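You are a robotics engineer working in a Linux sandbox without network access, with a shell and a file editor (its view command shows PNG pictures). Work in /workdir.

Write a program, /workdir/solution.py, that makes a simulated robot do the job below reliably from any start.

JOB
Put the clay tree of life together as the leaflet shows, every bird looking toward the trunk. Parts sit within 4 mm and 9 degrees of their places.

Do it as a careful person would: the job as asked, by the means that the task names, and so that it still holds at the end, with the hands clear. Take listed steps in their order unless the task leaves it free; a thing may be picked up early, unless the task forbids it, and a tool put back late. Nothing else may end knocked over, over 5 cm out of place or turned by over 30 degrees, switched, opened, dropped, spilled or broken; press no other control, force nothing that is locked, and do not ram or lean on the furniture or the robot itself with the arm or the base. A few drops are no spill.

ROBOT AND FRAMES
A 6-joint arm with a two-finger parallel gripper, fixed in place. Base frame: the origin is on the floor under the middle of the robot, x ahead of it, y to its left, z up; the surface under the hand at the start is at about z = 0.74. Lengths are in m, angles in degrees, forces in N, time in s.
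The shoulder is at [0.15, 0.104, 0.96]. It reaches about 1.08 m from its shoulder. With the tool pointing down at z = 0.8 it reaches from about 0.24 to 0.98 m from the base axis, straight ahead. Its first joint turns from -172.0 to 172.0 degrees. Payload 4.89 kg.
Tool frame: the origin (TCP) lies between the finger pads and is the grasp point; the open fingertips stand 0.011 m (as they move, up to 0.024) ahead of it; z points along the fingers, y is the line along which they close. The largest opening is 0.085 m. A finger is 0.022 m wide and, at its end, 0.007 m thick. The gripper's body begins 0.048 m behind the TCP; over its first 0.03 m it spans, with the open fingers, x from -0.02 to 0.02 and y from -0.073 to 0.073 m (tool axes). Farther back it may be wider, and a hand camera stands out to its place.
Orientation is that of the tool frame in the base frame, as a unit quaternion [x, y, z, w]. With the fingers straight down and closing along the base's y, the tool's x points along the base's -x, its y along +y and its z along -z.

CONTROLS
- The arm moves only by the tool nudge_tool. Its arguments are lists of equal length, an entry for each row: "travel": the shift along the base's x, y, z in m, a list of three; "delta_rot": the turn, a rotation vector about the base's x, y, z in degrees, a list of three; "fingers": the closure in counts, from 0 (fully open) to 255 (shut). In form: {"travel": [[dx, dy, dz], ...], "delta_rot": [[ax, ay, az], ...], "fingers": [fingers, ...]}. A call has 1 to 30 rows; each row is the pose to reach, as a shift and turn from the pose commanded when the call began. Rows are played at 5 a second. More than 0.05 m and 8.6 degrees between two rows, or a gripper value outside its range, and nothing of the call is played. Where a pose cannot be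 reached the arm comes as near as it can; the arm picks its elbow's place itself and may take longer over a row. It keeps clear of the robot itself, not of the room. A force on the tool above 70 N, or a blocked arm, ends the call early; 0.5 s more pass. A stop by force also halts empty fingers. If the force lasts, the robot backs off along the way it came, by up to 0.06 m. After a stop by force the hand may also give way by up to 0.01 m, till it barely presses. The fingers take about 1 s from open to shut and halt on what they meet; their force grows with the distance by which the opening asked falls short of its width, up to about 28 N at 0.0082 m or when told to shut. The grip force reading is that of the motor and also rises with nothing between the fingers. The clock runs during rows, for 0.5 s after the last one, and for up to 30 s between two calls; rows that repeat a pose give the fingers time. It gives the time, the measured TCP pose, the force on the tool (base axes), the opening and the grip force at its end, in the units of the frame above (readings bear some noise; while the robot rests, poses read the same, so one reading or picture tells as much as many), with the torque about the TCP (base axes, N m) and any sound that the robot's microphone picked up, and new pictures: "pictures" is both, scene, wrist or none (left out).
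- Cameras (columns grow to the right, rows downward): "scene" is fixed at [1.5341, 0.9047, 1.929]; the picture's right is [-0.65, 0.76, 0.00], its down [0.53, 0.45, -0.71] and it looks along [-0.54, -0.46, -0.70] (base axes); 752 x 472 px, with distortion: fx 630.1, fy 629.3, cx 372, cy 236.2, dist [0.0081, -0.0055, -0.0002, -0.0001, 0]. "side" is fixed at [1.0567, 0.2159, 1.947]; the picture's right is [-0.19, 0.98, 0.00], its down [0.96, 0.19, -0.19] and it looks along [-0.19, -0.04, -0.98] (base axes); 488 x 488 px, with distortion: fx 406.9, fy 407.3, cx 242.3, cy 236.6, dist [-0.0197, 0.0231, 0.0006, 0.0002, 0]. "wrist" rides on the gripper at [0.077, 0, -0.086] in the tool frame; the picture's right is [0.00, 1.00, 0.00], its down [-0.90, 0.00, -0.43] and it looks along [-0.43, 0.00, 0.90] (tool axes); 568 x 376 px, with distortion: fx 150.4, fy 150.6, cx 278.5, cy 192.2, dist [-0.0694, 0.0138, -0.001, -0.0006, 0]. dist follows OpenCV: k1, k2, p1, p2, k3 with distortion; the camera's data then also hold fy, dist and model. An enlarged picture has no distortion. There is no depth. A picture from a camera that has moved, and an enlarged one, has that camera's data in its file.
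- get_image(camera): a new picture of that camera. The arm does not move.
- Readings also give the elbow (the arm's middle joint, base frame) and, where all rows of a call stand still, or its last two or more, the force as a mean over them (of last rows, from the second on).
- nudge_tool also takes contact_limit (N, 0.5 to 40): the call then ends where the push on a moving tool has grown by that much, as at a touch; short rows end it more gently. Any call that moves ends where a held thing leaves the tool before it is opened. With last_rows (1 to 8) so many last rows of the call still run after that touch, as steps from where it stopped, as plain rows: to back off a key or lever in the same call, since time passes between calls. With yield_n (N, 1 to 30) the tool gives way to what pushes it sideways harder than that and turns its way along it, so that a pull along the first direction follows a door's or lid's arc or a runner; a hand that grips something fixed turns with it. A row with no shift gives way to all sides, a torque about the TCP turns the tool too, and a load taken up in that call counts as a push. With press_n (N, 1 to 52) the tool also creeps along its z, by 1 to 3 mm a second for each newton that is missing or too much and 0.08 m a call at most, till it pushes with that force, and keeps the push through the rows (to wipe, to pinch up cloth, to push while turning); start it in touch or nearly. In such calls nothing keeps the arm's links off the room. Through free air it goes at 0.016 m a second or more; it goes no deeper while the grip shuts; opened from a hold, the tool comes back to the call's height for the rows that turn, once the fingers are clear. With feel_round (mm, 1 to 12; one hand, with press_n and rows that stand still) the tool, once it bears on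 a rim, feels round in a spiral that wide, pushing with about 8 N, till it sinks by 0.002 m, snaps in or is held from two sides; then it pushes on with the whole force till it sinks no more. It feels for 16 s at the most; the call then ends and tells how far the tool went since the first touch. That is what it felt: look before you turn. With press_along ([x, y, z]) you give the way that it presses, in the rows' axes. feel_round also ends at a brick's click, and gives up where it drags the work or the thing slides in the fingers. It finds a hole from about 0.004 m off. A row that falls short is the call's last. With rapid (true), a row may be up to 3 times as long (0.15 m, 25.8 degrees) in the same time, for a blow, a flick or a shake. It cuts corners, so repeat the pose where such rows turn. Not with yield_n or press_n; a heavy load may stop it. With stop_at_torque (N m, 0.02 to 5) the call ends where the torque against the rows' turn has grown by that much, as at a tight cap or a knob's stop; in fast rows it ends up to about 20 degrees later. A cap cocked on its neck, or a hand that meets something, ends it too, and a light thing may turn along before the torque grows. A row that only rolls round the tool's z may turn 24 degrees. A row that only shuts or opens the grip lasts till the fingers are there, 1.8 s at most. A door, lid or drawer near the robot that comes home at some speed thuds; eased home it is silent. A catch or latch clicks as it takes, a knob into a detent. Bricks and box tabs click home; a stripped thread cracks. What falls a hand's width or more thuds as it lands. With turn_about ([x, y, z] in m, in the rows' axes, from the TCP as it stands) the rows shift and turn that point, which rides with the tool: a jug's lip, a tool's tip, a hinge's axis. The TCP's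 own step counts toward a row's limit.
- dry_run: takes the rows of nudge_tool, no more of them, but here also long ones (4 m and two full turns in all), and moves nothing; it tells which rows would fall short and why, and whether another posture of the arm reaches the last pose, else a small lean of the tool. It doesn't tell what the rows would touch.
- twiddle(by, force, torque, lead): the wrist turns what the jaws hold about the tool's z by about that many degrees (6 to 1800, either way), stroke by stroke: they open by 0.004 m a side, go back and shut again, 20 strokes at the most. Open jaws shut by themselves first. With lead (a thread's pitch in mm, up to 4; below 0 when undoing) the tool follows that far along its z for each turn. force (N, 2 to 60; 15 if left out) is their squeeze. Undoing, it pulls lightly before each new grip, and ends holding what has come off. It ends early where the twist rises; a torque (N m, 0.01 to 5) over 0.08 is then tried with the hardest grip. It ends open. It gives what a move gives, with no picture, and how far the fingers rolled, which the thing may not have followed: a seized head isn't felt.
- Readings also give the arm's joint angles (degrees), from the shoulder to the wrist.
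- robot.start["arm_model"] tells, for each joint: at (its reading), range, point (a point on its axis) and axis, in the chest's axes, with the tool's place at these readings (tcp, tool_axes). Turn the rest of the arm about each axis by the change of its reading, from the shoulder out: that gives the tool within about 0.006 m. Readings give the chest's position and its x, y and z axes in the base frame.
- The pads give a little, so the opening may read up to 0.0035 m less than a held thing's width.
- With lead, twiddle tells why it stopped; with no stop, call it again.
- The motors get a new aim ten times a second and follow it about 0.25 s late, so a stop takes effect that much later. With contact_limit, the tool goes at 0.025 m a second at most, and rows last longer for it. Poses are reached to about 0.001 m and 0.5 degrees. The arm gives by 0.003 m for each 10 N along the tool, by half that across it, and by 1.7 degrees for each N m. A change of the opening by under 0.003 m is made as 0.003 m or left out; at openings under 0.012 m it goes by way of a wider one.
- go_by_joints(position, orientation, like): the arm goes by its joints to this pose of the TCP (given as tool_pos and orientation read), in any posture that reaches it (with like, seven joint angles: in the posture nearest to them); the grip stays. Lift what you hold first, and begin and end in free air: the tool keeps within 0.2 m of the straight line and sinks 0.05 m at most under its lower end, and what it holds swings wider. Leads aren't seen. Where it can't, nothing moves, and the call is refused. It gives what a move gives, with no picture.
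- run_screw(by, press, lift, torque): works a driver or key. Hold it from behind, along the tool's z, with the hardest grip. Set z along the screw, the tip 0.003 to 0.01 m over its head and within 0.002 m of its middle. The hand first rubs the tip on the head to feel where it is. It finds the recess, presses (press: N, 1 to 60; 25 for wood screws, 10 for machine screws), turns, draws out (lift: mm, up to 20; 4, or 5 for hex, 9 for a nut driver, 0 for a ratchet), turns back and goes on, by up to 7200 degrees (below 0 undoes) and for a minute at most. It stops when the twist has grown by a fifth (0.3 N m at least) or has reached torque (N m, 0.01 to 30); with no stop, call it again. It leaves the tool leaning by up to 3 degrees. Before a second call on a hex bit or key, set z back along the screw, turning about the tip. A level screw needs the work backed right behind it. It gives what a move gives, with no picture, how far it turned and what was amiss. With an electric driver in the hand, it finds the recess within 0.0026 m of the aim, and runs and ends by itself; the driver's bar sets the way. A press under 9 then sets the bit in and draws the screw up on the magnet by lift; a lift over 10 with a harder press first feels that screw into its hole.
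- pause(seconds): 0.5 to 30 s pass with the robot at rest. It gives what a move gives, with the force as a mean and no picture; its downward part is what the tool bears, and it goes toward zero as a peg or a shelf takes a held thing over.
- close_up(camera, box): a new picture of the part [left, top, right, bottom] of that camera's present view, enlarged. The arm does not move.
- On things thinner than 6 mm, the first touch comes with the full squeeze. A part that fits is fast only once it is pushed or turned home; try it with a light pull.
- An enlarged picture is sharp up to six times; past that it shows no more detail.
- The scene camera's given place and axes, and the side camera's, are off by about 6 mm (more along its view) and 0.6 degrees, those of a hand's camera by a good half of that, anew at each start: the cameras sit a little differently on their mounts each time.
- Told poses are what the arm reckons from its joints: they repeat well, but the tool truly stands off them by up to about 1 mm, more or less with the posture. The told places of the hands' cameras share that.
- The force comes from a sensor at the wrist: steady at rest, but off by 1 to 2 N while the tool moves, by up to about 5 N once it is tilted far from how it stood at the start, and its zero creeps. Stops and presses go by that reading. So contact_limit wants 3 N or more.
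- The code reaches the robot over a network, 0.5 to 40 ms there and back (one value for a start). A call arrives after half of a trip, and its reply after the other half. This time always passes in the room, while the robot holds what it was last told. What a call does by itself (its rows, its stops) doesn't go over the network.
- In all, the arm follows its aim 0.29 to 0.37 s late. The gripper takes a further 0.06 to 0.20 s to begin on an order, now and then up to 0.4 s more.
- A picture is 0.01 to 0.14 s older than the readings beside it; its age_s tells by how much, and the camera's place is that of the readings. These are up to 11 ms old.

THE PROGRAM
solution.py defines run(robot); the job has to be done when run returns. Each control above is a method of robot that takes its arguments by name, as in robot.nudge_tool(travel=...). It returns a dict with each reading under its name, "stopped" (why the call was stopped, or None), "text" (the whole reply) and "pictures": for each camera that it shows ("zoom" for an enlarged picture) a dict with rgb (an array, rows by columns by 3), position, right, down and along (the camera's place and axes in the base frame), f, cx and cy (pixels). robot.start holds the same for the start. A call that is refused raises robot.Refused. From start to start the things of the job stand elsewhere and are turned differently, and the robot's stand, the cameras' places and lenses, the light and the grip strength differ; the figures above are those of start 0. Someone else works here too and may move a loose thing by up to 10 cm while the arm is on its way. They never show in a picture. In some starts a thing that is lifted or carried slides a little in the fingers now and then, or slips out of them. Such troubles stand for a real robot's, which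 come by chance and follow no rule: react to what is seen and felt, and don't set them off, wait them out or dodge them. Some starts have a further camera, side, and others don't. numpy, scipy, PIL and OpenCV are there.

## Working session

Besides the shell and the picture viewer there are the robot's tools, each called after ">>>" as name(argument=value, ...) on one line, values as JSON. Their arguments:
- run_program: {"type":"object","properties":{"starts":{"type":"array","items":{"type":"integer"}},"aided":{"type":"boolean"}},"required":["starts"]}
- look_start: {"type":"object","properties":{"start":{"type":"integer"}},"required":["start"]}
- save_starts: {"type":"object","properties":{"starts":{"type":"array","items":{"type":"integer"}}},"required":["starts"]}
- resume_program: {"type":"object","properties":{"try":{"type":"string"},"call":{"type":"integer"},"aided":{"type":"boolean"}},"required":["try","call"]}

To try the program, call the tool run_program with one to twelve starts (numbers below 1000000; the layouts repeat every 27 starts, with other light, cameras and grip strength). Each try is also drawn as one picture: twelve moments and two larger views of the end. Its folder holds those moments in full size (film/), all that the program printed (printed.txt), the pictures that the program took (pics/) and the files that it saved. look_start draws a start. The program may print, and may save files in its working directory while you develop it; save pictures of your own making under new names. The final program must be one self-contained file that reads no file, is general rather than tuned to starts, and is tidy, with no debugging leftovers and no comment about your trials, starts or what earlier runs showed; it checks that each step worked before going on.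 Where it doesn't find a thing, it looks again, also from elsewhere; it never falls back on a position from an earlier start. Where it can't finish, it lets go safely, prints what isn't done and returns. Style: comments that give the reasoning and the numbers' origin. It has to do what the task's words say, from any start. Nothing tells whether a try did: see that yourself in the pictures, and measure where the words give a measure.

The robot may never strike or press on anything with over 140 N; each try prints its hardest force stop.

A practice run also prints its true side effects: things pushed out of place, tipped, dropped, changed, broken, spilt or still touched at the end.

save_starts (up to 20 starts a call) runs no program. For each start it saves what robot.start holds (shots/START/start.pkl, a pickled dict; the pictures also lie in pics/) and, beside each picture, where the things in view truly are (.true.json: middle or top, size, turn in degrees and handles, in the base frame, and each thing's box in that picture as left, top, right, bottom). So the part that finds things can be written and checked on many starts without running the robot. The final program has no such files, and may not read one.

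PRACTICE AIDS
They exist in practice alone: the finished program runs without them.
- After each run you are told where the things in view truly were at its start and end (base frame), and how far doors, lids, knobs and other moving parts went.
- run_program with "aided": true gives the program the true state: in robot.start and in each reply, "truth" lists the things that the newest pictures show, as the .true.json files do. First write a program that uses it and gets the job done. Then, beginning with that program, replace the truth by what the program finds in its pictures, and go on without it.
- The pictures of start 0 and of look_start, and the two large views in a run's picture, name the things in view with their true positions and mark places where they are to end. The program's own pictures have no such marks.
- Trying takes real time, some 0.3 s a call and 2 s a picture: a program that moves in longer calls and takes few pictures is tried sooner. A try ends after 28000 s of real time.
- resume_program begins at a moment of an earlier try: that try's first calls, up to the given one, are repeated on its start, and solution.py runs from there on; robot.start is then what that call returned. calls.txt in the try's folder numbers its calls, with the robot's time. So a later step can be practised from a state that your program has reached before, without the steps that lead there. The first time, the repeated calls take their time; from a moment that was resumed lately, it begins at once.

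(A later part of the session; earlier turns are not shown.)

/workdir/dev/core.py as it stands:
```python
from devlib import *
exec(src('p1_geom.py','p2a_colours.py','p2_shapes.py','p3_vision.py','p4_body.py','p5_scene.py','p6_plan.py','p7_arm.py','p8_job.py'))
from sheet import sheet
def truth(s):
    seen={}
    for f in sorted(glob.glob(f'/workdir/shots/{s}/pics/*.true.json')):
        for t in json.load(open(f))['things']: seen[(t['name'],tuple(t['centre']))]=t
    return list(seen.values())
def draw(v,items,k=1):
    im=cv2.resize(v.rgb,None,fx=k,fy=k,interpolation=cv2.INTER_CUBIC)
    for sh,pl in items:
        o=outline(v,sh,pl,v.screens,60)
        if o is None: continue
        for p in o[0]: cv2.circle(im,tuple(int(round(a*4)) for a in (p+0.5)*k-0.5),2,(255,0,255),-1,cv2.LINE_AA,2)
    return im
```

>>> run_program(starts=[68,69,70,71,72,73,74,75,76,77,78,138])

```text
start 68: the program ran to its end; ended at 742 s after 381 calls; force stops 0; side effects: none; picture: runs/029_start68/film.png
truly, at the start (base frame, m): tree foot middle [0.636, 0.218, 0.781], turned 89.0 degrees; short trunk piece middle [0.783, 0.355, 0.783], turned 29.0 degrees; long bough middle [0.547, -0.035, 0.775], turned 89.0 degrees; clay flower middle [0.706, 0.079, 0.774], turned -25.0 degrees; clay bird middle [0.815, 0.245, 0.772], turned 132.0 degrees; candle cup middle [0.764, 0.421, 0.767], turned -65.0 degrees; short candle middle [0.759, 0.17, 0.785], turned 89.0 degrees; clay flower middle [0.758, -0.11, 0.774], turned 56.0 degrees; clay bird middle [0.624, -0.058, 0.772], turned -144.0 degrees; candle cup middle [0.736, 0.029, 0.767], turned 132.0 degrees; short candle middle [0.762, 0.259, 0.785], turned 89.0 degrees; tall trunk piece middle [0.77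, 0.508, 0.791], turned 153.0 degrees; short bough middle [0.551, 0.557, 0.775], turned 42.0 degrees; clay flower middle [0.714, 0.334, 0.774], turned 19.0 degrees; clay bird middle [0.818, 0.167, 0.772], turned -134.0 degrees; clay flower middle [0.623, 0.39, 0.774], turned -115.0 degrees
truly, at the end (base frame, m): tree foot middle [0.636, 0.218, 0.781], turned 89.0 degrees; short trunk piece middle [0.635, 0.217, 0.825], turned 88.0 degrees; long bough middle [0.635, 0.217, 0.862], turned 89.0 degrees; clay flower middle [0.636, 0.266, 0.885], turned 89.0 degrees; clay bird middle [0.633, 0.125, 0.883], turned 89.0 degrees; candle cup middle [0.639, 0.352, 0.878], turned -141.0 degrees; short candle middle [0.632, 0.083, 0.911], turned 100.0 degrees; clay flower middle [0.634, 0.169, 0.885], turned 89.0 degrees; clay bird middle [0.638, 0.309, 0.883], turned -91.0 degrees; candle cup middle [0.632, 0.083, 0.878], turned -155.0 degrees; short candle middle [0.639, 0.352, 0.911], turned 115.0 degrees; tall trunk piece middle [0.635, 0.218, 0.908], turned 89.0 degrees; short bough middle [0.635, 0.218, 0.954], turned 89.0 degrees; clay flower middle [0.634, 0.172, 0.977], turned 89.0 degrees; clay bird middle [0.633, 0.128, 0.975], turned 89.0 degrees; clay flower middle [0.636, 0.263, 0.977], turned 89.0 degrees
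The tree is complete.

start 69: the program ran to its end; ended at 775 s after 410 calls; force stops 0; side effects: none; picture: runs/029_start69/film.png
truly, at the start (base frame, m): tree foot middle [0.64, 0.269, 0.781], turned 89.0 degrees; short trunk piece middle [0.704, 0.072, 0.783], turned -111.0 degrees; long bough middle [0.552, 0.016, 0.775], turned 89.0 degrees; clay flower middle [0.814, 0.055, 0.774], turned 2.0 degrees; clay bird middle [0.518, 0.243, 0.772], turned -92.0 degrees; candle cup middle [0.601, 0.085, 0.767], turned 91.0 degrees; short candle middle [0.764, 0.221, 0.785], turned 89.0 degrees; clay flower middle [0.672, -0.032, 0.774], turned 78.0 degrees; clay bird middle [0.67, -0.096, 0.772], turned 72.0 degrees; candle cup middle [0.799, 0.48, 0.767], turned 146.0 degrees; short candle middle [0.766, 0.311, 0.785], turned 89.0 degrees; tall trunk piece middle [0.563, 0.649, 0.791], turned -70.0 degrees; short bough middle [0.564, 0.496, 0.775], turned 89.0 degrees; clay flower middle [0.824, 0.267, 0.774], turned 45.0 degrees; clay bird middle [0.72, 0.385, 0.772], turned 55.0 degrees; clay flower middle [0.783, 0.386, 0.774], turned -157.0 degrees
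truly, at the end (base frame, m): tree foot middle [0.64, 0.269, 0.781], turned 89.0 degrees; short trunk piece middle [0.64, 0.269, 0.825], turned -91.0 degrees; long bough middle [0.64, 0.269, 0.862], turned 89.0 degrees; clay flower middle [0.639, 0.221, 0.885], turned 89.0 degrees; clay bird middle [0.642, 0.361, 0.883], turned -91.0 degrees; candle cup middle [0.637, 0.134, 0.878], turned 174.0 degrees; short candle middle [0.637, 0.134, 0.911], turned 97.0 degrees; clay flower middle [0.641, 0.316, 0.885], turned 88.0 degrees; clay bird middle [0.638, 0.177, 0.883], turned 89.0 degrees; candle cup middle [0.643, 0.404, 0.878], turned 51.0 degrees; short candle middle [0.642, 0.404, 0.911], turned 115.0 degrees; tall trunk piece middle [0.64, 0.269, 0.908], turned -91.0 degrees; short bough middle [0.64, 0.268, 0.954], turned 89.0 degrees; clay flower middle [0.639, 0.222, 0.977], turned 89.0 degrees; clay bird middle [0.642, 0.358, 0.975], turned -91.0 degrees; clay flower middle [0.641, 0.314, 0.977], turned 89.0 degrees
Looking again: a move was stopped: stopped in row 5: the held thing left the tool; the commanded pose is now the measured one.
The tree is complete.

start 70: the program ran to its end; ended at 801 s after 425 calls; force stops 0; side effects: none; picture: runs/029_start70/film.png
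truly, at the start (base frame, m): tree foot middle [0.685, 0.217, 0.781], turned 90.0 degrees; short trunk piece middle [0.794, 0.081, 0.783], turned -75.0 degrees; long bough middle [0.602, -0.037, 0.775], turned 90.0 degrees; clay flower middle [0.695, -0.019, 0.774], turned 24.0 degrees; clay bird middle [0.799, 0.005, 0.772], turned -114.0 degrees; candle cup middle [0.858, 0.071, 0.767], turned 47.0 degrees; short candle middle [0.81, 0.172, 0.785], turned 90.0 degrees; clay flower middle [0.8, -0.089, 0.774], turned -72.0 degrees; clay bird middle [0.754, -0.132, 0.772], turned 95.0 degrees; candle cup middle [0.607, 0.331, 0.767], turned 52.0 degrees; short candle middle [0.81, 0.262, 0.785], turned 90.0 degrees; tall trunk piece middle [0.869, 0.268, 0.791], turned 26.0 degrees; short bough middle [0.589, 0.546, 0.775], turned 79.0 degrees; clay flower middle [0.843, 0.473, 0.774], turned -129.0 degrees; clay bird middle [0.682, 0.364, 0.772], turned -81.0 degrees; clay flower middle [0.661, 0.43, 0.774], turned -52.0 degrees
truly, at the end (base frame, m): tree foot middle [0.685, 0.217, 0.781], turned 90.0 degrees; short trunk piece middle [0.685, 0.217, 0.825], turned -90.0 degrees; long bough middle [0.685, 0.217, 0.862], turned 89.0 degrees; clay flower middle [0.685, 0.169, 0.885], turned 89.0 degrees; clay bird middle [0.686, 0.309, 0.883], turned -91.0 degrees; candle cup middle [0.683, 0.082, 0.878], turned 116.0 degrees; short candle middle [0.683, 0.082, 0.911], turned 103.0 degrees; clay flower middle [0.685, 0.265, 0.885], turned -90.0 degrees; clay bird middle [0.684, 0.125, 0.883], turned 89.0 degrees; candle cup middle [0.687, 0.352, 0.878], turned -29.0 degrees; short candle middle [0.686, 0.352, 0.911], turned 119.0 degrees; tall trunk piece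 middle [0.685, 0.217, 0.908], turned 90.0 degrees; short bough middle [0.685, 0.217, 0.954], turned 90.0 degrees; clay flower middle [0.685, 0.263, 0.977], turned 90.0 degrees; clay bird middle [0.685, 0.127, 0.975], turned 90.0 degrees; clay flower middle [0.685, 0.171, 0.977], turned 90.0 degrees
Looking again: a move was stopped: stopped in row 11: the held thing left the tool; the commanded pose is now the measured one.
The tree is complete.

start 71: the program ran to its end; ended at 1132 s after 569 calls; force stops 0; side effects: none; picture: runs/029_start71/film.png
truly, at the start (base frame, m): tree foot middle [0.628, 0.325, 0.781], turned 90.0 degrees; short trunk piece middle [0.817, 0.445, 0.783], turned 168.0 degrees; long bough middle [0.546, 0.07, 0.775], turned 90.0 degrees; clay flower middle [0.62, 0.181, 0.774], turned -120.0 degrees; clay bird middle [0.803, 0.037, 0.772], turned 12.0 degrees; candle cup middle [0.606, 0.063, 0.767], turned -151.0 degrees; short candle middle [0.753, 0.28, 0.785], turned 90.0 degrees; clay flower middle [0.652, 0.015, 0.774], turned 98.0 degrees; clay bird middle [0.623, -0.034, 0.772], turned 162.0 degrees; candle cup middle [0.756, 0.099, 0.767], turned -85.0 degrees; short candle middle [0.753, 0.37, 0.785], turned 90.0 degrees; tall trunk piece middle [0.771, 0.191, 0.791], turned -59.0 degrees; short bough middle [0.66, 0.562, 0.775], turned -102.0 degrees; clay flower middle [0.579, 0.679, 0.774], turned -177.0 degrees; clay bird middle [0.743, 0.467, 0.772], turned -111.0 degrees; clay flower middle [0.763, 0.601, 0.774], turned 76.0 degrees
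truly, at the end (base frame, m): tree foot middle [0.628, 0.325, 0.781], turned 90.0 degrees; short trunk piece middle [0.628, 0.325, 0.825], turned 90.0 degrees; long bough middle [0.628, 0.325, 0.862], turned 90.0 degrees; clay flower middle [0.628, 0.277, 0.885], turned -90.0 degrees; clay bird middle [0.628, 0.233, 0.883], turned 90.0 degrees; candle cup middle [0.628, 0.19, 0.878], turned -61.0 degrees; short candle middle [0.628, 0.189, 0.911], turned -179.0 degrees; clay flower middle [0.628, 0.373, 0.885], turned 90.0 degrees; clay bird middle [0.628, 0.417, 0.883], turned -90.0 degrees; candle cup middle [0.628, 0.46, 0.878], turned -67.0 degrees; short candle middle [0.628, 0.46, 0.911], turned 120.0 degrees; tall trunk piece middle [0.628, 0.325, 0.908], turned -90.0 degrees; short bough middle [0.628, 0.325, 0.954], turned -90.0 degrees; clay flower middle [0.628, 0.371, 0.977], turned 91.0 degrees; clay bird middle [0.627, 0.415, 0.975], turned -89.0 degrees; clay flower middle [0.628, 0.279, 0.977], turned 91.0 degrees
The tree is complete.

start 72: the program ran to its end; ended at 829 s after 424 calls; force stops 0; side effects: none; picture: runs/029_start72/film.png
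truly, at the start (base frame, m): tree foot middle [0.628, 0.275, 0.781], turned 90.0 degrees; short trunk piece middle [0.818, 0.415, 0.783], turned -166.0 degrees; long bough middle [0.506, -0.071, 0.775], turned 9.0 degrees; clay flower middle [0.537, 0.118, 0.774], turned 87.0 degrees; clay bird middle [0.742, 0.106, 0.772], turned 34.0 degrees; candle cup middle [0.519, 0.021, 0.767], turned -33.0 degrees; short candle middle [0.753, 0.23, 0.785], turned 90.0 degrees; clay flower middle [0.718, -0.096, 0.774], turned -145.0 degrees; clay bird middle [0.692, -0.049, 0.772], turned -167.0 degrees; candle cup middle [0.67, 0.477, 0.767], turned 142.0 degrees; short candle middle [0.753, 0.32, 0.785], turned 90.0 degrees; tall trunk piece middle [0.75, 0.605, 0.791], turned 34.0 degrees; short bough middle [0.546, 0.5, 0.775], turned 90.0 degrees; clay flower middle [0.528, 0.298, 0.774], turned 81.0 degrees; clay bird middle [0.612, 0.637, 0.772], turned 127.0 degrees; clay flower middle [0.679, 0.686, 0.774], turned 80.0 degrees
truly, at the end (base frame, m): tree foot middle [0.628, 0.275, 0.781], turned 90.0 degrees; short trunk piece middle [0.628, 0.275, 0.825], turned -90.0 degrees; long bough middle [0.628, 0.274, 0.862], turned 90.0 degrees; clay flower middle [0.628, 0.323, 0.885], turned 90.0 degrees; clay bird middle [0.628, 0.182, 0.883], turned 90.0 degrees; candle cup middle [0.628, 0.139, 0.878], turned 52.0 degrees; short candle middle [0.628, 0.139, 0.911], turned 102.0 degrees; clay flower middle [0.628, 0.227, 0.885], turned -90.0 degrees; clay bird middle [0.628, 0.367, 0.883], turned -90.0 degrees; candle cup middle [0.628, 0.409, 0.878], turned 34.0 degrees; short candle middle [0.628, 0.409, 0.911], turned 116.0 degrees; tall trunk piece middle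 [0.628, 0.274, 0.908], turned 90.0 degrees; short bough middle [0.628, 0.274, 0.954], turned 90.0 degrees; clay flower middle [0.628, 0.229, 0.977], turned 90.0 degrees; clay bird middle [0.628, 0.184, 0.975], turned 90.0 degrees; clay flower middle [0.628, 0.321, 0.977], turned -90.0 degrees
The tree is complete.

start 73: the program ran to its end; ended at 1077 s after 555 calls; force stops 0; side effects: none; picture: runs/029_start73/film.png
truly, at the start (base frame, m): tree foot middle [0.79, 0.147, 0.781], turned 90.0 degrees; short trunk piece middle [0.861, -0.113, 0.783], turned 17.0 degrees; long bough middle [0.707, -0.107, 0.775], turned 90.0 degrees; clay flower middle [0.964, -0.02, 0.774], turned -23.0 degrees; clay bird middle [0.803, -0.043, 0.772], turned -108.0 degrees; candle cup middle [0.95, 0.258, 0.767], turned -35.0 degrees; short candle middle [0.915, 0.101, 0.785], turned 90.0 degrees; clay flower middle [0.872, -0.226, 0.774], turned -62.0 degrees; clay bird middle [0.828, -0.173, 0.772], turned 110.0 degrees; candle cup middle [0.95, 0.325, 0.767], turned -72.0 degrees; short candle middle [0.916, 0.191, 0.785], turned 90.0 degrees; tall trunk piece middle [0.966, 0.106, 0.791], turned 117.0 degrees; short bough middle [0.71, 0.373, 0.775], turned 90.0 degrees; clay flower middle [0.953, 0.434, 0.774], turned -160.0 degrees; clay bird middle [0.773, 0.335, 0.772], turned -3.0 degrees; clay flower middle [0.695, 0.514, 0.774], turned -4.0 degrees
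truly, at the end (base frame, m): tree foot middle [0.79, 0.147, 0.781], turned 90.0 degrees; short trunk piece middle [0.791, 0.147, 0.825], turned 89.0 degrees; long bough middle [0.791, 0.147, 0.862], turned 89.0 degrees; clay flower middle [0.791, 0.195, 0.885], turned -91.0 degrees; clay bird middle [0.792, 0.239, 0.883], turned -91.0 degrees; candle cup middle [0.789, 0.011, 0.878], turned 48.0 degrees; short candle middle [0.789, 0.011, 0.911], turned 103.0 degrees; clay flower middle [0.79, 0.099, 0.885], turned -91.0 degrees; clay bird middle [0.79, 0.054, 0.883], turned 89.0 degrees; candle cup middle [0.792, 0.281, 0.878], turned 162.0 degrees; short candle middle [0.792, 0.281, 0.911], turned -108.0 degrees; tall trunk piece middle [0.791, 0.146, 0.908], turned 89.0 degrees; short bough middle [0.791, 0.146, 0.954], turned 89.0 degrees; clay flower middle [0.79, 0.1, 0.977], turned -91.0 degrees; clay bird middle [0.792, 0.236, 0.975], turned -90.0 degrees; clay flower middle [0.791, 0.192, 0.977], turned -90.0 degrees
Looking again: the cup would not go in.
The tree is complete.

start 74: the program ran to its end; ended at 874 s after 440 calls; force stops 0; side effects: none; picture: runs/029_start74/film.png
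truly, at the start (base frame, m): tree foot middle [0.637, 0.233, 0.781], turned 90.0 degrees; short trunk piece middle [0.78, 0.346, 0.783], turned -89.0 degrees; long bough middle [0.556, -0.023, 0.775], turned 90.0 degrees; clay flower middle [0.703, 0.014, 0.774], turned -105.0 degrees; clay bird middle [0.81, 0.019, 0.772], turned 109.0 degrees; candle cup middle [0.789, 0.13, 0.767], turned -163.0 degrees; short candle middle [0.762, 0.188, 0.785], turned 90.0 degrees; clay flower middle [0.678, -0.137, 0.774], turned 153.0 degrees; clay bird middle [0.611, -0.065, 0.772], turned -94.0 degrees; candle cup middle [0.809, 0.08, 0.767], turned -13.0 degrees; short candle middle [0.762, 0.278, 0.785], turned 90.0 degrees; tall trunk piece middle [0.61, 0.124, 0.791], turned -33.0 degrees; short bough middle [0.56, 0.624, 0.775], turned 85.0 degrees; clay flower middle [0.814, 0.435, 0.774], turned 37.0 degrees; clay bird middle [0.63, 0.463, 0.772], turned 73.0 degrees; clay flower middle [0.866, 0.356, 0.754], turned -2.0 degrees
truly, at the end (base frame, m): tree foot middle [0.637, 0.233, 0.781], turned 90.0 degrees; short trunk piece middle [0.637, 0.233, 0.825], turned -90.0 degrees; long bough middle [0.637, 0.233, 0.862], turned 90.0 degrees; clay flower middle [0.638, 0.185, 0.885], turned -90.0 degrees; clay bird middle [0.638, 0.141, 0.883], turned 90.0 degrees; candle cup middle [0.637, 0.368, 0.878], turned 85.0 degrees; short candle middle [0.638, 0.097, 0.911], turned 104.0 degrees; clay flower middle [0.637, 0.281, 0.885], turned 91.0 degrees; clay bird middle [0.637, 0.325, 0.883], turned -90.0 degrees; candle cup middle [0.638, 0.097, 0.878], turned 54.0 degrees; short candle middle [0.637, 0.368, 0.911], turned 119.0 degrees; tall trunk piece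 middle [0.637, 0.233, 0.908], turned -90.0 degrees; short bough middle [0.637, 0.233, 0.954], turned 91.0 degrees; clay flower middle [0.638, 0.187, 0.977], turned 91.0 degrees; clay bird middle [0.638, 0.143, 0.975], turned 91.0 degrees; clay flower middle [0.636, 0.279, 0.977], turned 91.0 degrees
The tree is complete.

start 75: the program ran to its end; ended at 893 s after 462 calls; force stops 0; side effects: none; picture: runs/029_start75/film.png
truly, at the start (base frame, m): tree foot middle [0.728, 0.175, 0.781], turned 90.0 degrees; short trunk piece middle [0.776, 0.009, 0.783], turned 82.0 degrees; long bough middle [0.646, -0.08, 0.775], turned 90.0 degrees; clay flower middle [0.615, 0.11, 0.774], turned -86.0 degrees; clay bird middle [0.947, 0.177, 0.76], turned -66.0 degrees; candle cup middle [0.883, 0.05, 0.767], turned -13.0 degrees; short candle middle [0.853, 0.13, 0.785], turned 90.0 degrees; clay flower middle [0.809, -0.152, 0.774], turned -37.0 degrees; clay bird middle [0.858, -0.097, 0.772], turned -46.0 degrees; candle cup middle [0.823, 0.527, 0.767], turned 65.0 degrees; short candle middle [0.853, 0.22, 0.785], turned 90.0 degrees; tall trunk piece middle [0.833, 0.349, 0.791], turned 96.0 degrees; short bough middle [0.646, 0.4, 0.775], turned 90.0 degrees; clay flower middle [0.755, 0.35, 0.774], turned -126.0 degrees; clay bird middle [0.915, 0.344, 0.772], turned -63.0 degrees; clay flower middle [0.897, 0.406, 0.774], turned 17.0 degrees
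truly, at the end (base frame, m): tree foot middle [0.728, 0.175, 0.781], turned 90.0 degrees; short trunk piece middle [0.728, 0.175, 0.825], turned 90.0 degrees; long bough middle [0.728, 0.175, 0.862], turned 90.0 degrees; clay flower middle [0.728, 0.223, 0.885], turned -90.0 degrees; clay bird middle [0.728, 0.267, 0.883], turned -90.0 degrees; candle cup middle [0.728, 0.04, 0.878], turned 51.0 degrees; short candle middle [0.728, 0.04, 0.911], turned 106.0 degrees; clay flower middle [0.728, 0.127, 0.885], turned 90.0 degrees; clay bird middle [0.728, 0.082, 0.883], turned 90.0 degrees; candle cup middle [0.728, 0.31, 0.878], turned -35.0 degrees; short candle middle [0.728, 0.311, 0.911], turned 149.0 degrees; tall trunk piece middle [0.728, 0.175, 0.908], turned 90.0 degrees; short bough middle [0.728, 0.175, 0.954], turned 90.0 degrees; clay flower middle [0.728, 0.128, 0.977], turned -90.0 degrees; clay bird middle [0.728, 0.084, 0.975], turned 90.0 degrees; clay flower middle [0.728, 0.221, 0.977], turned -90.0 degrees
The tree is complete.

start 76: the program ran to its end; ended at 866 s after 439 calls; force stops 0; side effects: none; picture: runs/029_start76/film.png
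truly, at the start (base frame, m): tree foot middle [0.682, 0.232, 0.781], turned 92.0 degrees; short trunk piece middle [0.74, -0.031, 0.783], turned 54.0 degrees; long bough middle [0.606, -0.025, 0.775], turned 92.0 degrees; clay flower middle [0.57, 0.258, 0.774], turned 30.0 degrees; clay bird middle [0.871, 0.015, 0.772], turned -120.0 degrees; candle cup middle [0.878, 0.193, 0.767], turned -84.0 degrees; short candle middle [0.808, 0.19, 0.785], turned 92.0 degrees; clay flower middle [0.787, -0.064, 0.774], turned 94.0 degrees; clay bird middle [0.755, -0.121, 0.772], turned 54.0 degrees; candle cup middle [0.732, 0.416, 0.767], turned -107.0 degrees; short candle middle [0.805, 0.28, 0.785], turned 92.0 degrees; tall trunk piece middle [0.664, 0.387, 0.791], turned -134.0 degrees; short bough middle [0.593, 0.455, 0.775], turned 92.0 degrees; clay flower middle [0.845, 0.343, 0.774], turned -2.0 degrees; clay bird middle [0.83, 0.456, 0.772], turned -18.0 degrees; clay flower middle [0.837, 0.548, 0.774], turned -54.0 degrees
truly, at the end (base frame, m): tree foot middle [0.682, 0.232, 0.781], turned 92.0 degrees; short trunk piece middle [0.682, 0.232, 0.825], turned 92.0 degrees; long bough middle [0.682, 0.232, 0.862], turned 92.0 degrees; clay flower middle [0.683, 0.184, 0.885], turned 91.0 degrees; clay bird middle [0.679, 0.324, 0.883], turned -88.0 degrees; candle cup middle [0.685, 0.097, 0.878], turned -1.0 degrees; short candle middle [0.685, 0.097, 0.911], turned 109.0 degrees; clay flower middle [0.68, 0.28, 0.885], turned 92.0 degrees; clay bird middle [0.684, 0.14, 0.883], turned 92.0 degrees; candle cup middle [0.678, 0.367, 0.878], turned 150.0 degrees; short candle middle [0.678, 0.367, 0.911], turned 123.0 degrees; tall trunk piece middle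 [0.682, 0.232, 0.908], turned -88.0 degrees; short bough middle [0.682, 0.231, 0.954], turned 91.0 degrees; clay flower middle [0.681, 0.277, 0.977], turned -89.0 degrees; clay bird middle [0.68, 0.321, 0.975], turned -89.0 degrees; clay flower middle [0.682, 0.185, 0.977], turned -89.0 degrees
The tree is complete.

start 77: the program ran to its end; ended at 837 s after 424 calls; force stops 0; side effects: none; picture: runs/029_start77/film.png
truly, at the start (base frame, m): tree foot middle [0.63, 0.18, 0.781], turned 89.0 degrees; short trunk piece middle [0.805, 0.06, 0.783], turned 55.0 degrees; long bough middle [0.543, -0.074, 0.775], turned 89.0 degrees; clay flower middle [0.794, 0.245, 0.774], turned 12.0 degrees; clay bird middle [0.518, 0.11, 0.772], turned 13.0 degrees; candle cup middle [0.523, 0.258, 0.767], turned 127.0 degrees; short candle middle [0.754, 0.132, 0.785], turned 89.0 degrees; clay flower middle [0.627, -0.163, 0.774], turned 125.0 degrees; clay bird middle [0.601, -0.1, 0.772], turned -53.0 degrees; candle cup middle [0.781, 0.472, 0.767], turned -18.0 degrees; short candle middle [0.756, 0.222, 0.785], turned 89.0 degrees; tall trunk piece middle [0.552, 0.364, 0.791], turned 6.0 degrees; short bough middle [0.703, 0.577, 0.775], turned 160.0 degrees; clay flower middle [0.689, 0.484, 0.774], turned -150.0 degrees; clay bird middle [0.562, 0.575, 0.772], turned -54.0 degrees; clay flower middle [0.711, 0.315, 0.774], turned 174.0 degrees
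truly, at the end (base frame, m): tree foot middle [0.63, 0.18, 0.781], turned 89.0 degrees; short trunk piece middle [0.63, 0.18, 0.825], turned 89.0 degrees; long bough middle [0.63, 0.18, 0.862], turned 89.0 degrees; clay flower middle [0.631, 0.228, 0.885], turned -91.0 degrees; clay bird middle [0.628, 0.088, 0.883], turned 88.0 degrees; candle cup middle [0.633, 0.315, 0.878], turned 23.0 degrees; short candle middle [0.627, 0.044, 0.911], turned 100.0 degrees; clay flower middle [0.629, 0.132, 0.885], turned -92.0 degrees; clay bird middle [0.632, 0.272, 0.883], turned -91.0 degrees; candle cup middle [0.627, 0.045, 0.878], turned 41.0 degrees; short candle middle [0.633, 0.315, 0.911], turned 118.0 degrees; tall trunk piece middle [0.629, 0.18, 0.908], turned -91.0 degrees; short bough middle [0.629, 0.18, 0.954], turned 89.0 degrees; clay flower middle [0.629, 0.134, 0.977], turned -91.0 degrees; clay bird middle [0.628, 0.09, 0.975], turned 89.0 degrees; clay flower middle [0.63, 0.226, 0.977], turned -91.0 degrees
The tree is complete.

start 78: the program ran to its end; ended at 914 s after 488 calls; force stops 0; side effects: none; picture: runs/029_start78/film.png
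truly, at the start (base frame, m): tree foot middle [0.64, 0.333, 0.781], turned 89.0 degrees; short trunk piece middle [0.672, 0.487, 0.783], turned 126.0 degrees; long bough middle [0.528, 0.073, 0.775], turned 89.0 degrees; clay flower middle [0.84, 0.18, 0.774], turned 151.0 degrees; clay bird middle [0.763, 0.15, 0.772], turned -5.0 degrees; candle cup middle [0.813, 0.102, 0.767], turned -28.0 degrees; short candle middle [0.764, 0.285, 0.785], turned 89.0 degrees; clay flower middle [0.776, -0.015, 0.774], turned -43.0 degrees; clay bird middle [0.652, 0.006, 0.772], turned -120.0 degrees; candle cup middle [0.6, 0.47, 0.767], turned 67.0 degrees; short candle middle [0.766, 0.375, 0.785], turned 89.0 degrees; tall trunk piece middle [0.671, 0.594, 0.791], turned 20.0 degrees; short bough middle [0.535, 0.487, 0.775], turned -87.0 degrees; clay flower middle [0.611, 0.573, 0.774], turned -102.0 degrees; clay bird middle [0.695, 0.66, 0.772], turned -167.0 degrees; clay flower middle [0.605, 0.697, 0.774], turned 114.0 degrees
truly, at the end (base frame, m): tree foot middle [0.64, 0.333, 0.781], turned 89.0 degrees; short trunk piece middle [0.64, 0.333, 0.825], turned 89.0 degrees; long bough middle [0.641, 0.333, 0.862], turned 89.0 degrees; clay flower middle [0.642, 0.381, 0.885], turned 88.0 degrees; clay bird middle [0.638, 0.241, 0.883], turned 89.0 degrees; candle cup middle [0.637, 0.198, 0.878], turned 58.0 degrees; short candle middle [0.637, 0.198, 0.911], turned 177.0 degrees; clay flower middle [0.639, 0.285, 0.885], turned 89.0 degrees; clay bird middle [0.643, 0.425, 0.883], turned -91.0 degrees; candle cup middle [0.644, 0.468, 0.878], turned -20.0 degrees; short candle middle [0.644, 0.468, 0.911], turned 133.0 degrees; tall trunk piece middle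 [0.641, 0.333, 0.908], turned 89.0 degrees; short bough middle [0.641, 0.333, 0.954], turned -91.0 degrees; clay flower middle [0.642, 0.379, 0.977], turned 89.0 degrees; clay bird middle [0.643, 0.423, 0.975], turned -91.0 degrees; clay flower middle [0.64, 0.287, 0.977], turned 89.0 degrees
Looking again: a move was stopped: stopped in row 6: the held thing left the tool; the commanded pose is now the measured one.
Looking again: the cup is no longer where it was.
The tree is complete.

start 138: the program ran to its end; ended at 809 s after 400 calls; force stops 0; side effects: none; picture: runs/029_start138/film.png
truly, at the start (base frame, m): tree foot middle [0.652, 0.228, 0.781], turned 174.0 degrees; short trunk piece middle [0.769, 0.04, 0.783], turned 3.0 degrees; long bough middle [0.546, -0.039, 0.775], turned 88.0 degrees; clay flower middle [0.609, 0.118, 0.774], turned -178.0 degrees; clay bird middle [0.789, -0.02, 0.772], turned 24.0 degrees; candle cup middle [0.811, 0.203, 0.767], turned -17.0 degrees; short candle middle [0.76, 0.164, 0.785], turned 88.0 degrees; clay flower middle [0.739, -0.146, 0.774], turned 77.0 degrees; clay bird middle [0.677, -0.14, 0.772], turned 76.0 degrees; candle cup middle [0.544, 0.414, 0.767], turned -143.0 degrees; short candle middle [0.763, 0.254, 0.785], turned 88.0 degrees; tall trunk piece middle [0.663, 0.064, 0.791], turned 74.0 degrees; short bough middle [0.542, 0.567, 0.775], turned 79.0 degrees; clay flower middle [0.811, 0.325, 0.774], turned 169.0 degrees; clay bird middle [0.797, 0.38, 0.772], turned -7.0 degrees; clay flower middle [0.708, 0.494, 0.774], turned -65.0 degrees
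truly, at the end (base frame, m): tree foot middle [0.652, 0.228, 0.781], turned 174.0 degrees; short trunk piece middle [0.652, 0.228, 0.825], turned -6.0 degrees; long bough middle [0.651, 0.228, 0.862], turned 174.0 degrees; clay flower middle [0.699, 0.223, 0.885], turned -6.0 degrees; clay bird middle [0.56, 0.238, 0.883], turned -6.0 degrees; candle cup middle [0.786, 0.214, 0.878], turned 120.0 degrees; short candle middle [0.786, 0.214, 0.911], turned -145.0 degrees; clay flower middle [0.604, 0.234, 0.885], turned 174.0 degrees; clay bird middle [0.743, 0.218, 0.883], turned 174.0 degrees; candle cup middle [0.518, 0.244, 0.878], turned -168.0 degrees; short candle middle [0.518, 0.244, 0.911], turned -143.0 degrees; tall trunk piece middle [0.651, 0.229, 0.908], turned 174.0 degrees; short bough middle [0.651, 0.229, 0.954], turned -7.0 degrees; clay flower middle [0.697, 0.223, 0.977], turned 173.0 degrees; clay bird middle [0.562, 0.239, 0.975], turned -7.0 degrees; clay flower middle [0.605, 0.234, 0.977], turned 173.0 degrees
The tree is complete.
```

```bash
cd /workdir/runs; grep -n "would not go in" -B62 -A28 029_start73/log.txt | cut -c1-190
```

```text
61-[ 348]    is_on v39 True gap -0.4 0.94/267 0.09/287
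62-[ 348]    straighten 0.4mm 0.24 -> 0.24 
63-[ 351]    refit blue bird v40 0.98/457 moved (-0.0,0.2,0.4)(0.2,-0.1,-0.1) off (-0.3,0.2,-0.0)(0.0,-0.0,-0.3) twist 0.0
64-[ 351] >> Placed the blue bird.
65-[ 351] TAKE blue bird at (0.804,-0.044,0.772) tilt 0 cost 0.1 az 0 pitch 0 w 18 manner 0 way 90 to (0.791,0.238,0.863)
66-[ 360]    confirm v41 (0.2,-0.0,-0.2)(-0.1,-0.1,0.0) [1.34, 1.34] 
67-[ 371]    shut 17.6 F(-0.6,-0.7,0.3)
68-[ 371]    near v42 0.93/503 (-0.0,0.0,-0.2)(0.0,0.0,-0.0)
69-[ 378]    load v43 (-0.0,-0.2,0.0)(-0.1,-0.1,0.0) 0.93/415 0.93/413 0.93/413 w 17.6
70-[ 378]    refit long bough v43 0.87/220 seat moved (-0.5,0.4,0.0)(0.0,0.0,-0.2) twist 0.1
71-[ 387]    feel from (0.2,-0.1,15.2) to (0.2,-0.1,0.4) F(-0.6,-0.9,0.5) 
72-[ 387]    is_on v44 True gap -0.6 0.83/275 0.11/291
73-[ 387]    straighten 0.3mm 0.17 -> 0.17 
74-[ 391]    refit blue bird v45 0.97/457 moved (0.1,-0.0,0.6)(-0.1,-0.1,-0.1) off (-0.0,0.2,0.0)(-0.0,-0.0,0.1) twist 0.3
75-[ 391] >> Placed the blue bird.
76-[ 391] TAKE cup at (0.952,0.257,0.767) tilt 0 cost 0.5 az 0 pitch -10 w 28 manner 0 way 90 to (0.791,0.011,0.863)
77-[ 396]    confirm v46 (-0.6,0.3,0.1)(0.0,-0.0,1.6) [1.25] 
78-[ 406]    shut 28.2 F(-1.0,0.7,1.3)
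79-[ 406]    near v47 0.86/560 (0.4,0.0,-0.0)(0.1,-0.0,-0.1)
80-[ 413]    load v48 (0.3,-0.3,0.0)(-0.0,-0.0,-0.8) 0.97/483 0.97/484 0.97/480 w 28.2
81-[ 413]    refit long bough v48 0.94/190 seat moved (-0.4,0.1,-0.0)(0.0,-0.0,-0.2) twist -0.0
82-[ 422]    feel from (-0.1,-0.3,14.6) to (0.0,0.1,0.0) F(-0.8,0.1,-0.1) 
83-[ 422]    is_on v49 True gap -1.0 0.80/102 0.39/168
84-[ 422]    straighten 0.0mm -0.01 -> -0.01 
85-[ 426]    refit cup v50 0.91/567 moved (-0.6,-0.1,1.0)(-0.1,-0.1,-0.3) off (-0.7,-0.0,-0.0)(-0.0,-0.0,-0.3) twist -0.3
86-[ 426] >> Placed the cup.
87-[ 426] TAKE cup at (0.951,0.324,0.767) tilt 0 cost 0.9 az 210 pitch 20 w 28 manner 0 way 90 to (0.793,0.281,0.863)
88-[ 436]    confirm v51 (-0.3,0.5,0.0)(-0.0,0.0,4.0) [1.21] 
89-[ 446]    shut 28.2 F(-1.5,1.0,-0.2)
90-[ 446]    near v52 0.81/527 (-0.1,0.1,-0.5)(-0.1,-0.1,0.1)
91-[ 452]    load v53 (-5.0,-2.9,-4.1)(-4.0,7.1,2.6) 0.76/496 0.76/497 0.84/409 w 28.2
92-[ 452]    refit long bough v53 0.82/249 seat moved (-0.4,-0.6,-0.0)(0.0,-0.0,0.2) twist 0.2
93-[ 461]    feel from (0.2,-0.0,14.8) to (0.6,0.3,0.6) F(-1.7,-0.7,-0.5) 
94-[ 461]    is_on v54 False gap -0.4 0.35/85 0.86/57
95-[ 465]    load v55 (0.0,-0.1,-0.0)(-0.1,-0.0,0.7) 0.91/363 0.79/409 0.82/491 w 28.2
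96-[ 465]    refit long bough v55 0.13/235 seat moved (-0.1,0.4,-0.0)(0.0,-0.0,-0.2) twist 0.0
97-[ 474]    feel from (-0.1,0.1,15.3) to (0.0,0.1,0.0) F(-1.4,-0.5,-0.5) 
98-[ 474]    is_on v56 False gap -1.0 0.39/82 0.62/52
99-[ 479]    load v57 (-0.0,-0.0,-0.0)(-0.1,0.0,0.6) 0.92/370 0.83/411 0.90/362 w 28.2
100-[ 479]    refit long bough v57 0.12/226 seat moved (-0.1,-0.4,0.0)(-0.0,0.0,0.0) twist 0.1
101-[ 488]    feel from (0.3,-0.1,14.8) to (0.0,-0.1,0.3) F(-2.1,-0.5,-0.4) 
102-[ 488]    is_on v58 False gap -0.7 0.37/82 0.80/50
103-[ 492]    load v59 (-0.0,-0.0,-0.0)(-0.0,-0.0,0.5) 0.93/363 0.82/399 0.90/365 w 28.2
104-[ 492]    refit long bough v59 0.12/232 seat moved (-0.2,0.3,-0.0)(0.0,-0.0,-0.1) twist -0.0
105-[ 502]    feel from (0.1,0.1,14.8) to (-0.5,-0.7,0.0) F(-1.5,-1.8,-0.9) 
106-[ 502]    is_on v60 False gap -1.0 0.57/102 0.65/66
107-[ 506]    load v61 (0.1,0.0,0.0)(0.1,-0.2,0.6) 0.95/358 0.82/409 0.89/362 w 28.2
108-[ 506]    refit long bough v61 0.09/236 seat moved (-0.0,0.1,0.0)(-0.0,0.0,-0.1) twist -0.1
109-[ 521]    feel from (0.2,-0.5,14.8) to (0.2,-0.3,0.3) F(-1.8,-0.5,-0.5) 
110-[ 521]    is_on v62 False gap -0.7 0.35/80 0.70/44
111-[ 526]    load v63 (-0.1,-0.1,-0.0)(-0.1,0.2,1.1) 0.89/363 0.79/411 0.81/403 w 28.2
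112-[ 526]    refit long bough v63 0.10/233 seat moved (-0.2,-0.0,-0.0)(0.0,-0.0,0.0) twist -0.1
113-[ 535]    feel from (0.2,0.2,15.2) to (0.0,0.1,0.4) F(-1.7,-0.7,-0.2) 
114-[ 535]    is_on v64 False gap -0.6 0.40/72 0.61/44
115-[ 539]    load v65 (0.0,-0.0,-0.0)(-0.0,0.0,0.1) 0.93/368 0.83/403 0.85/489 w 28.2
116-[ 539]    refit long bough v65 0.11/238 seat moved (0.2,0.2,-0.0)(0.0,-0.0,-0.0) twist -0.2
117-[ 548]    feel from (-0.1,0.1,15.2) to (-0.2,0.3,0.1) F(-1.5,-0.3,-0.3) 
118-[ 548]    is_on v66 False gap -0.9 0.29/76 0.74/42
119-[ 553]    load v67 (0.2,-0.2,0.0)(-0.3,-0.4,-0.3) 0.93/367 0.82/408 0.86/492 w 28.2
120-[ 553]    refit long bough v67 0.12/242 seat moved (0.4,-0.3,-0.0)(-0.0,-0.0,0.0) twist -0.2
121-[ 562]    feel from (0.2,0.2,14.7) to (0.1,-0.1,0.7) F(-1.4,-2.1,-1.5) 
122-[ 562]    is_on v68 False gap -0.3 0.58/76 0.68/53
123:[ 564] >> Looking again: the cup would not go in.
124-[ 566]    shut 28.2 F(-1.7,-0.2,-2.1)
125-[ 591] AUDIT v74 [] pink flow 0.98/424 0.3mm 0.4d; pink flow 0.95/379 0.3mm 0.3d; blue bird 0.82/433 0.4mm 0.1d; blue bird 0.83/248 0.6mm 0.8d; cup 0.91/810 0.3mm 0.5d ['twist -0.1']
126-[ 591] survey v74  MISSING []
127-[ 599]    load v75 (4.3,2.1,4.5)(3.4,-6.9,-1.1) 0.65/437 0.68/410 0.90/500 w 28.2
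128-[ 609]    feel from (0.2,-0.2,10.0) to (-0.1,0.1,5.9) F(-0.2,-0.3,0.8) stopped in row 12: the force on the tool changed by as much 
129-[ 614]    confirm v76 (0.2,0.1,-0.1)(0.0,-0.0,0.6) [1.25] 
130-[ 614] TAKE cup at (0.708,-0.173,0.767) tilt 0 cost 0.1 az 0 pitch 0 w 28 manner 0 way 90 to (0.793,0.281,0.863)
131-[ 626]    confirm v77 (-0.2,-0.5,-0.2)(-0.0,-0.0,-1.0) [1.14] 
132-[ 636]    shut 27.5 F(0.0,-0.6,0.5)
133-[ 636]    near v78 0.74/557 (0.0,0.2,-0.6)(0.1,0.0,-0.1)
134-[ 645]    load v79 (-0.2,-0.1,-0.0)(-0.3,-0.0,-0.2) 0.78/496 0.78/495 0.78/496 w 27.5
135-[ 645]    refit long bough v79 0.76/178 seat moved (0.2,-0.6,-0.0)(0.0,-0.0,0.0) twist -0.1
136-[ 653]    feel from (0.3,-0.2,15.0) to (0.4,0.3,0.5) F(-0.7,-0.2,0.1) 
137-[ 653]    is_on v80 True gap -0.5 0.67/97 0.24/165
138-[ 653]    straighten 0.3mm -0.12 -> -0.12 
139-[ 657]    refit cup v81 0.97/550 moved (0.1,0.1,0.5)(-0.0,0.1,-0.1) off (-0.4,0.5,-0.0)(0.0,-0.0,-0.2) twist -0.3
140-[ 657] >> Placed the cup.
141-[ 671] AUDIT v83 [] pink flow 0.97/441 0.4mm 0.3d; pink flow 0.94/395 0.5mm 0.2d; blue bird 0.80/448 0.3mm 0.2d; blue bird 0.83/316 0.7mm 0.3d; cup 0.90/812 0.3mm 0.3d; cup 0.97/532 0.8m
142-[ 671] TAKE tall trunk at (0.967,0.105,0.792) tilt 0 cost 0.4 az 240 pitch -10 w 34 manner 0 way 90 to (0.792,0.145,0.869)
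143-[ 678]    confirm v84 (0.0,-0.0,-0.2)(0.1,-0.0,-0.5) [0.94, 0.79] 
144-[ 690]    shut 33.6 F(-1.4,0.2,0.2)
145-[ 690]    near v85 0.72/496 (0.0,-0.2,-0.2)(0.0,-0.0,0.1)
146-[ 696]    load v86 (-0.1,0.4,-0.0)(0.2,0.0,0.0) 0.69/448 0.68/463 0.68/446 w 33.6
147-[ 696]    refit long bough v86 0.66/277 seat moved (0.1,0.3,-0.0)(-0.0,-0.0,0.0) twist -0.2
148-[ 706]    feel from (0.3,0.1,20.1) to (0.4,0.0,1.1) F(-1.0,0.1,1.2) 
149-[ 710]    refit tall trunk v87 0.72/472 moved (0.1,-0.0,-0.1)(0.1,-0.1,0.0) off (0.0,-0.3,-0.0)(-0.0,0.0,0.1) twist -0.1
150-[ 710] >> Placed the tall trunk.
151-[ 710] TAKE short bough at (0.711,0.372,0.775) tilt 0 cost 0.1 az 0 pitch 0 w 12 manner 0 way 90 to (0.792,0.146,0.931)
```

```bash
cd /workdir/runs; grep -E "TAKE|>>|TRUE|survey|cpu" 029_start71/log.txt | cut -c1-170
```

```text
[  82] survey v14 short trunk(0.837,0.444,0.758)121?; sun(0.698,0.818,0.754)102? MISSING []
[ 103] TAKE short bough at (0.660,0.562,0.776) tilt 0 cost 0.1 az 0 pitch 0 w 12 manner 0 way 90 to (0.728,-0.015,0.753)
[ 148] TAKE pink flower at (0.620,0.181,0.775) tilt 0 cost 0.1 az 0 pitch 0 w 18 manner 0 way 90 to (0.688,0.065,0.753)
[ 191] TAKE orange flower at (0.763,0.601,0.776) tilt 0 cost 0.8 az 345 pitch -10 w 18 manner 2 way 90 to (0.788,-0.055,0.753)
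[ 232] TAKE white bird at (0.798,0.503,0.773) tilt 0 cost 0.4 az 180 pitch -10 w 18 manner 0 way 90 to (0.548,0.465,0.753)
[ 272] TAKE sun at (0.698,0.819,0.752) tilt 102 cost 1.9 az 240 pitch -130 w 32 manner 3 way 102 to (0.658,0.764,0.760)
[ 317] TAKE sun at (0.662,0.801,0.752) tilt 102 cost 2.6 az 270 pitch -130 w 32 manner 1 way 102 to (0.710,0.115,0.773)
[ 367] TAKE short trunk at (0.817,0.445,0.783) tilt 0 cost 0.1 az 180 pitch 0 w 34 manner 0 way 90 to (0.628,0.325,0.795)
[ 407] >> Placed the short trunk.
[ 407] TAKE long bough at (0.546,0.070,0.776) tilt 0 cost 0.1 az 0 pitch 0 w 12 manner 0 way 90 to (0.628,0.325,0.840)
[ 445] >> Placed the long bough.
[ 445] TAKE pink flower at (0.688,0.065,0.775) tilt 0 cost 0.1 az 0 pitch 0 w 18 manner 0 way 90 to (0.628,0.277,0.864)
[ 480] >> Placed the pink flower.
[ 480] TAKE pink flower at (0.652,0.015,0.775) tilt 0 cost 0.1 az 180 pitch 0 w 18 manner 0 way 90 to (0.628,0.373,0.864)
[ 519] >> Placed the pink flower.
[ 519] TAKE blue bird at (0.803,0.037,0.773) tilt 0 cost 0.1 az 0 pitch 0 w 18 manner 0 way 90 to (0.628,0.233,0.864)
[ 554] >> Placed the blue bird.
[ 554] TAKE blue bird at (0.622,-0.034,0.773) tilt 0 cost 0.4 az 180 pitch 0 w 18 manner 0 way 90 to (0.628,0.417,0.864)
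[ 590] >> Placed the blue bird.
[ 590] TAKE cup at (0.606,0.063,0.768) tilt 0 cost 0.1 az 0 pitch 0 w 28 manner 0 way 90 to (0.628,0.190,0.864)
[ 632] >> Placed the cup.
[ 632] TAKE cup at (0.756,0.099,0.767) tilt 0 cost 0.1 az 225 pitch 0 w 28 manner 0 way 90 to (0.628,0.460,0.864)
[ 678] >> Placed the cup.
[ 692] TAKE tall trunk at (0.771,0.191,0.792) tilt 0 cost 0.1 az 240 pitch 0 w 34 manner 0 way 90 to (0.628,0.325,0.870)
[ 731] >> Placed the tall trunk.
[ 731] TAKE short bough at (0.728,-0.015,0.776) tilt 0 cost 0.1 az 0 pitch 0 w 12 manner 0 way 90 to (0.628,0.325,0.932)
[ 767] >> Placed the short bough.
[ 767] TAKE orange flower at (0.788,-0.055,0.775) tilt 0 cost 0.1 az 0 pitch 0 w 18 manner 0 way 90 to (0.628,0.279,0.956)
[ 806] >> Placed the orange flower.
[ 806] TAKE orange flower at (0.579,0.679,0.776) tilt 0 cost 0.1 az 0 pitch 0 w 18 manner 0 way 90 to (0.628,0.371,0.956)
[ 843] >> Placed the orange flower.
[ 843] TAKE white bird at (0.549,0.465,0.773) tilt 0 cost 0.4 az 180 pitch 0 w 18 manner 0 way 90 to (0.629,0.235,0.956)
[ 878] >> Placed the white bird.
[ 878] TAKE white bird at (0.743,0.467,0.773) tilt 0 cost 0.5 az 0 pitch -10 w 18 manner 0 way 90 to (0.627,0.415,0.956)
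[ 912] >> Placed the white bird.
[ 912] TAKE sun at (0.688,0.145,0.765) tilt 102 cost 1.3 az 90 pitch 110 w 32 manner 1 way 90 to (0.785,0.119,0.773)
[ 952] TAKE sun at (0.748,0.125,0.764) tilt 101 cost 5.3 az 90 pitch 70 w 64 manner 1 way 90 to (0.748,0.125,0.753)
[ 992] TAKE sun at (0.748,0.125,0.790) tilt 0 cost 0.1 az 180 pitch 0 w 14 manner 0 way 90 to (0.628,0.325,0.962)
[1030] >> Placed the sun.
[1030] TAKE candle at (0.753,0.280,0.786) tilt 0 cost 0.1 az 0 pitch 0 w 14 manner 0 way 90 to (0.628,0.190,0.879)
[1069] >> Placed the candle.
[1069] TAKE candle at (0.753,0.370,0.786) tilt 0 cost 0.5 az 240 pitch -10 w 14 manner 0 way 90 to (0.627,0.460,0.879)
[1117] >> Placed the candle.
[1129] >> The tree is complete.
[1129] cpu 122.389380179
```

```bash
cd /workdir/dev; export OMP_NUM_THREADS=1 OPENBLAS_NUM_THREADS=1; python rv.py 3 029_start73:53,55,54,75,76r,53r
```

```text
(no output)
```

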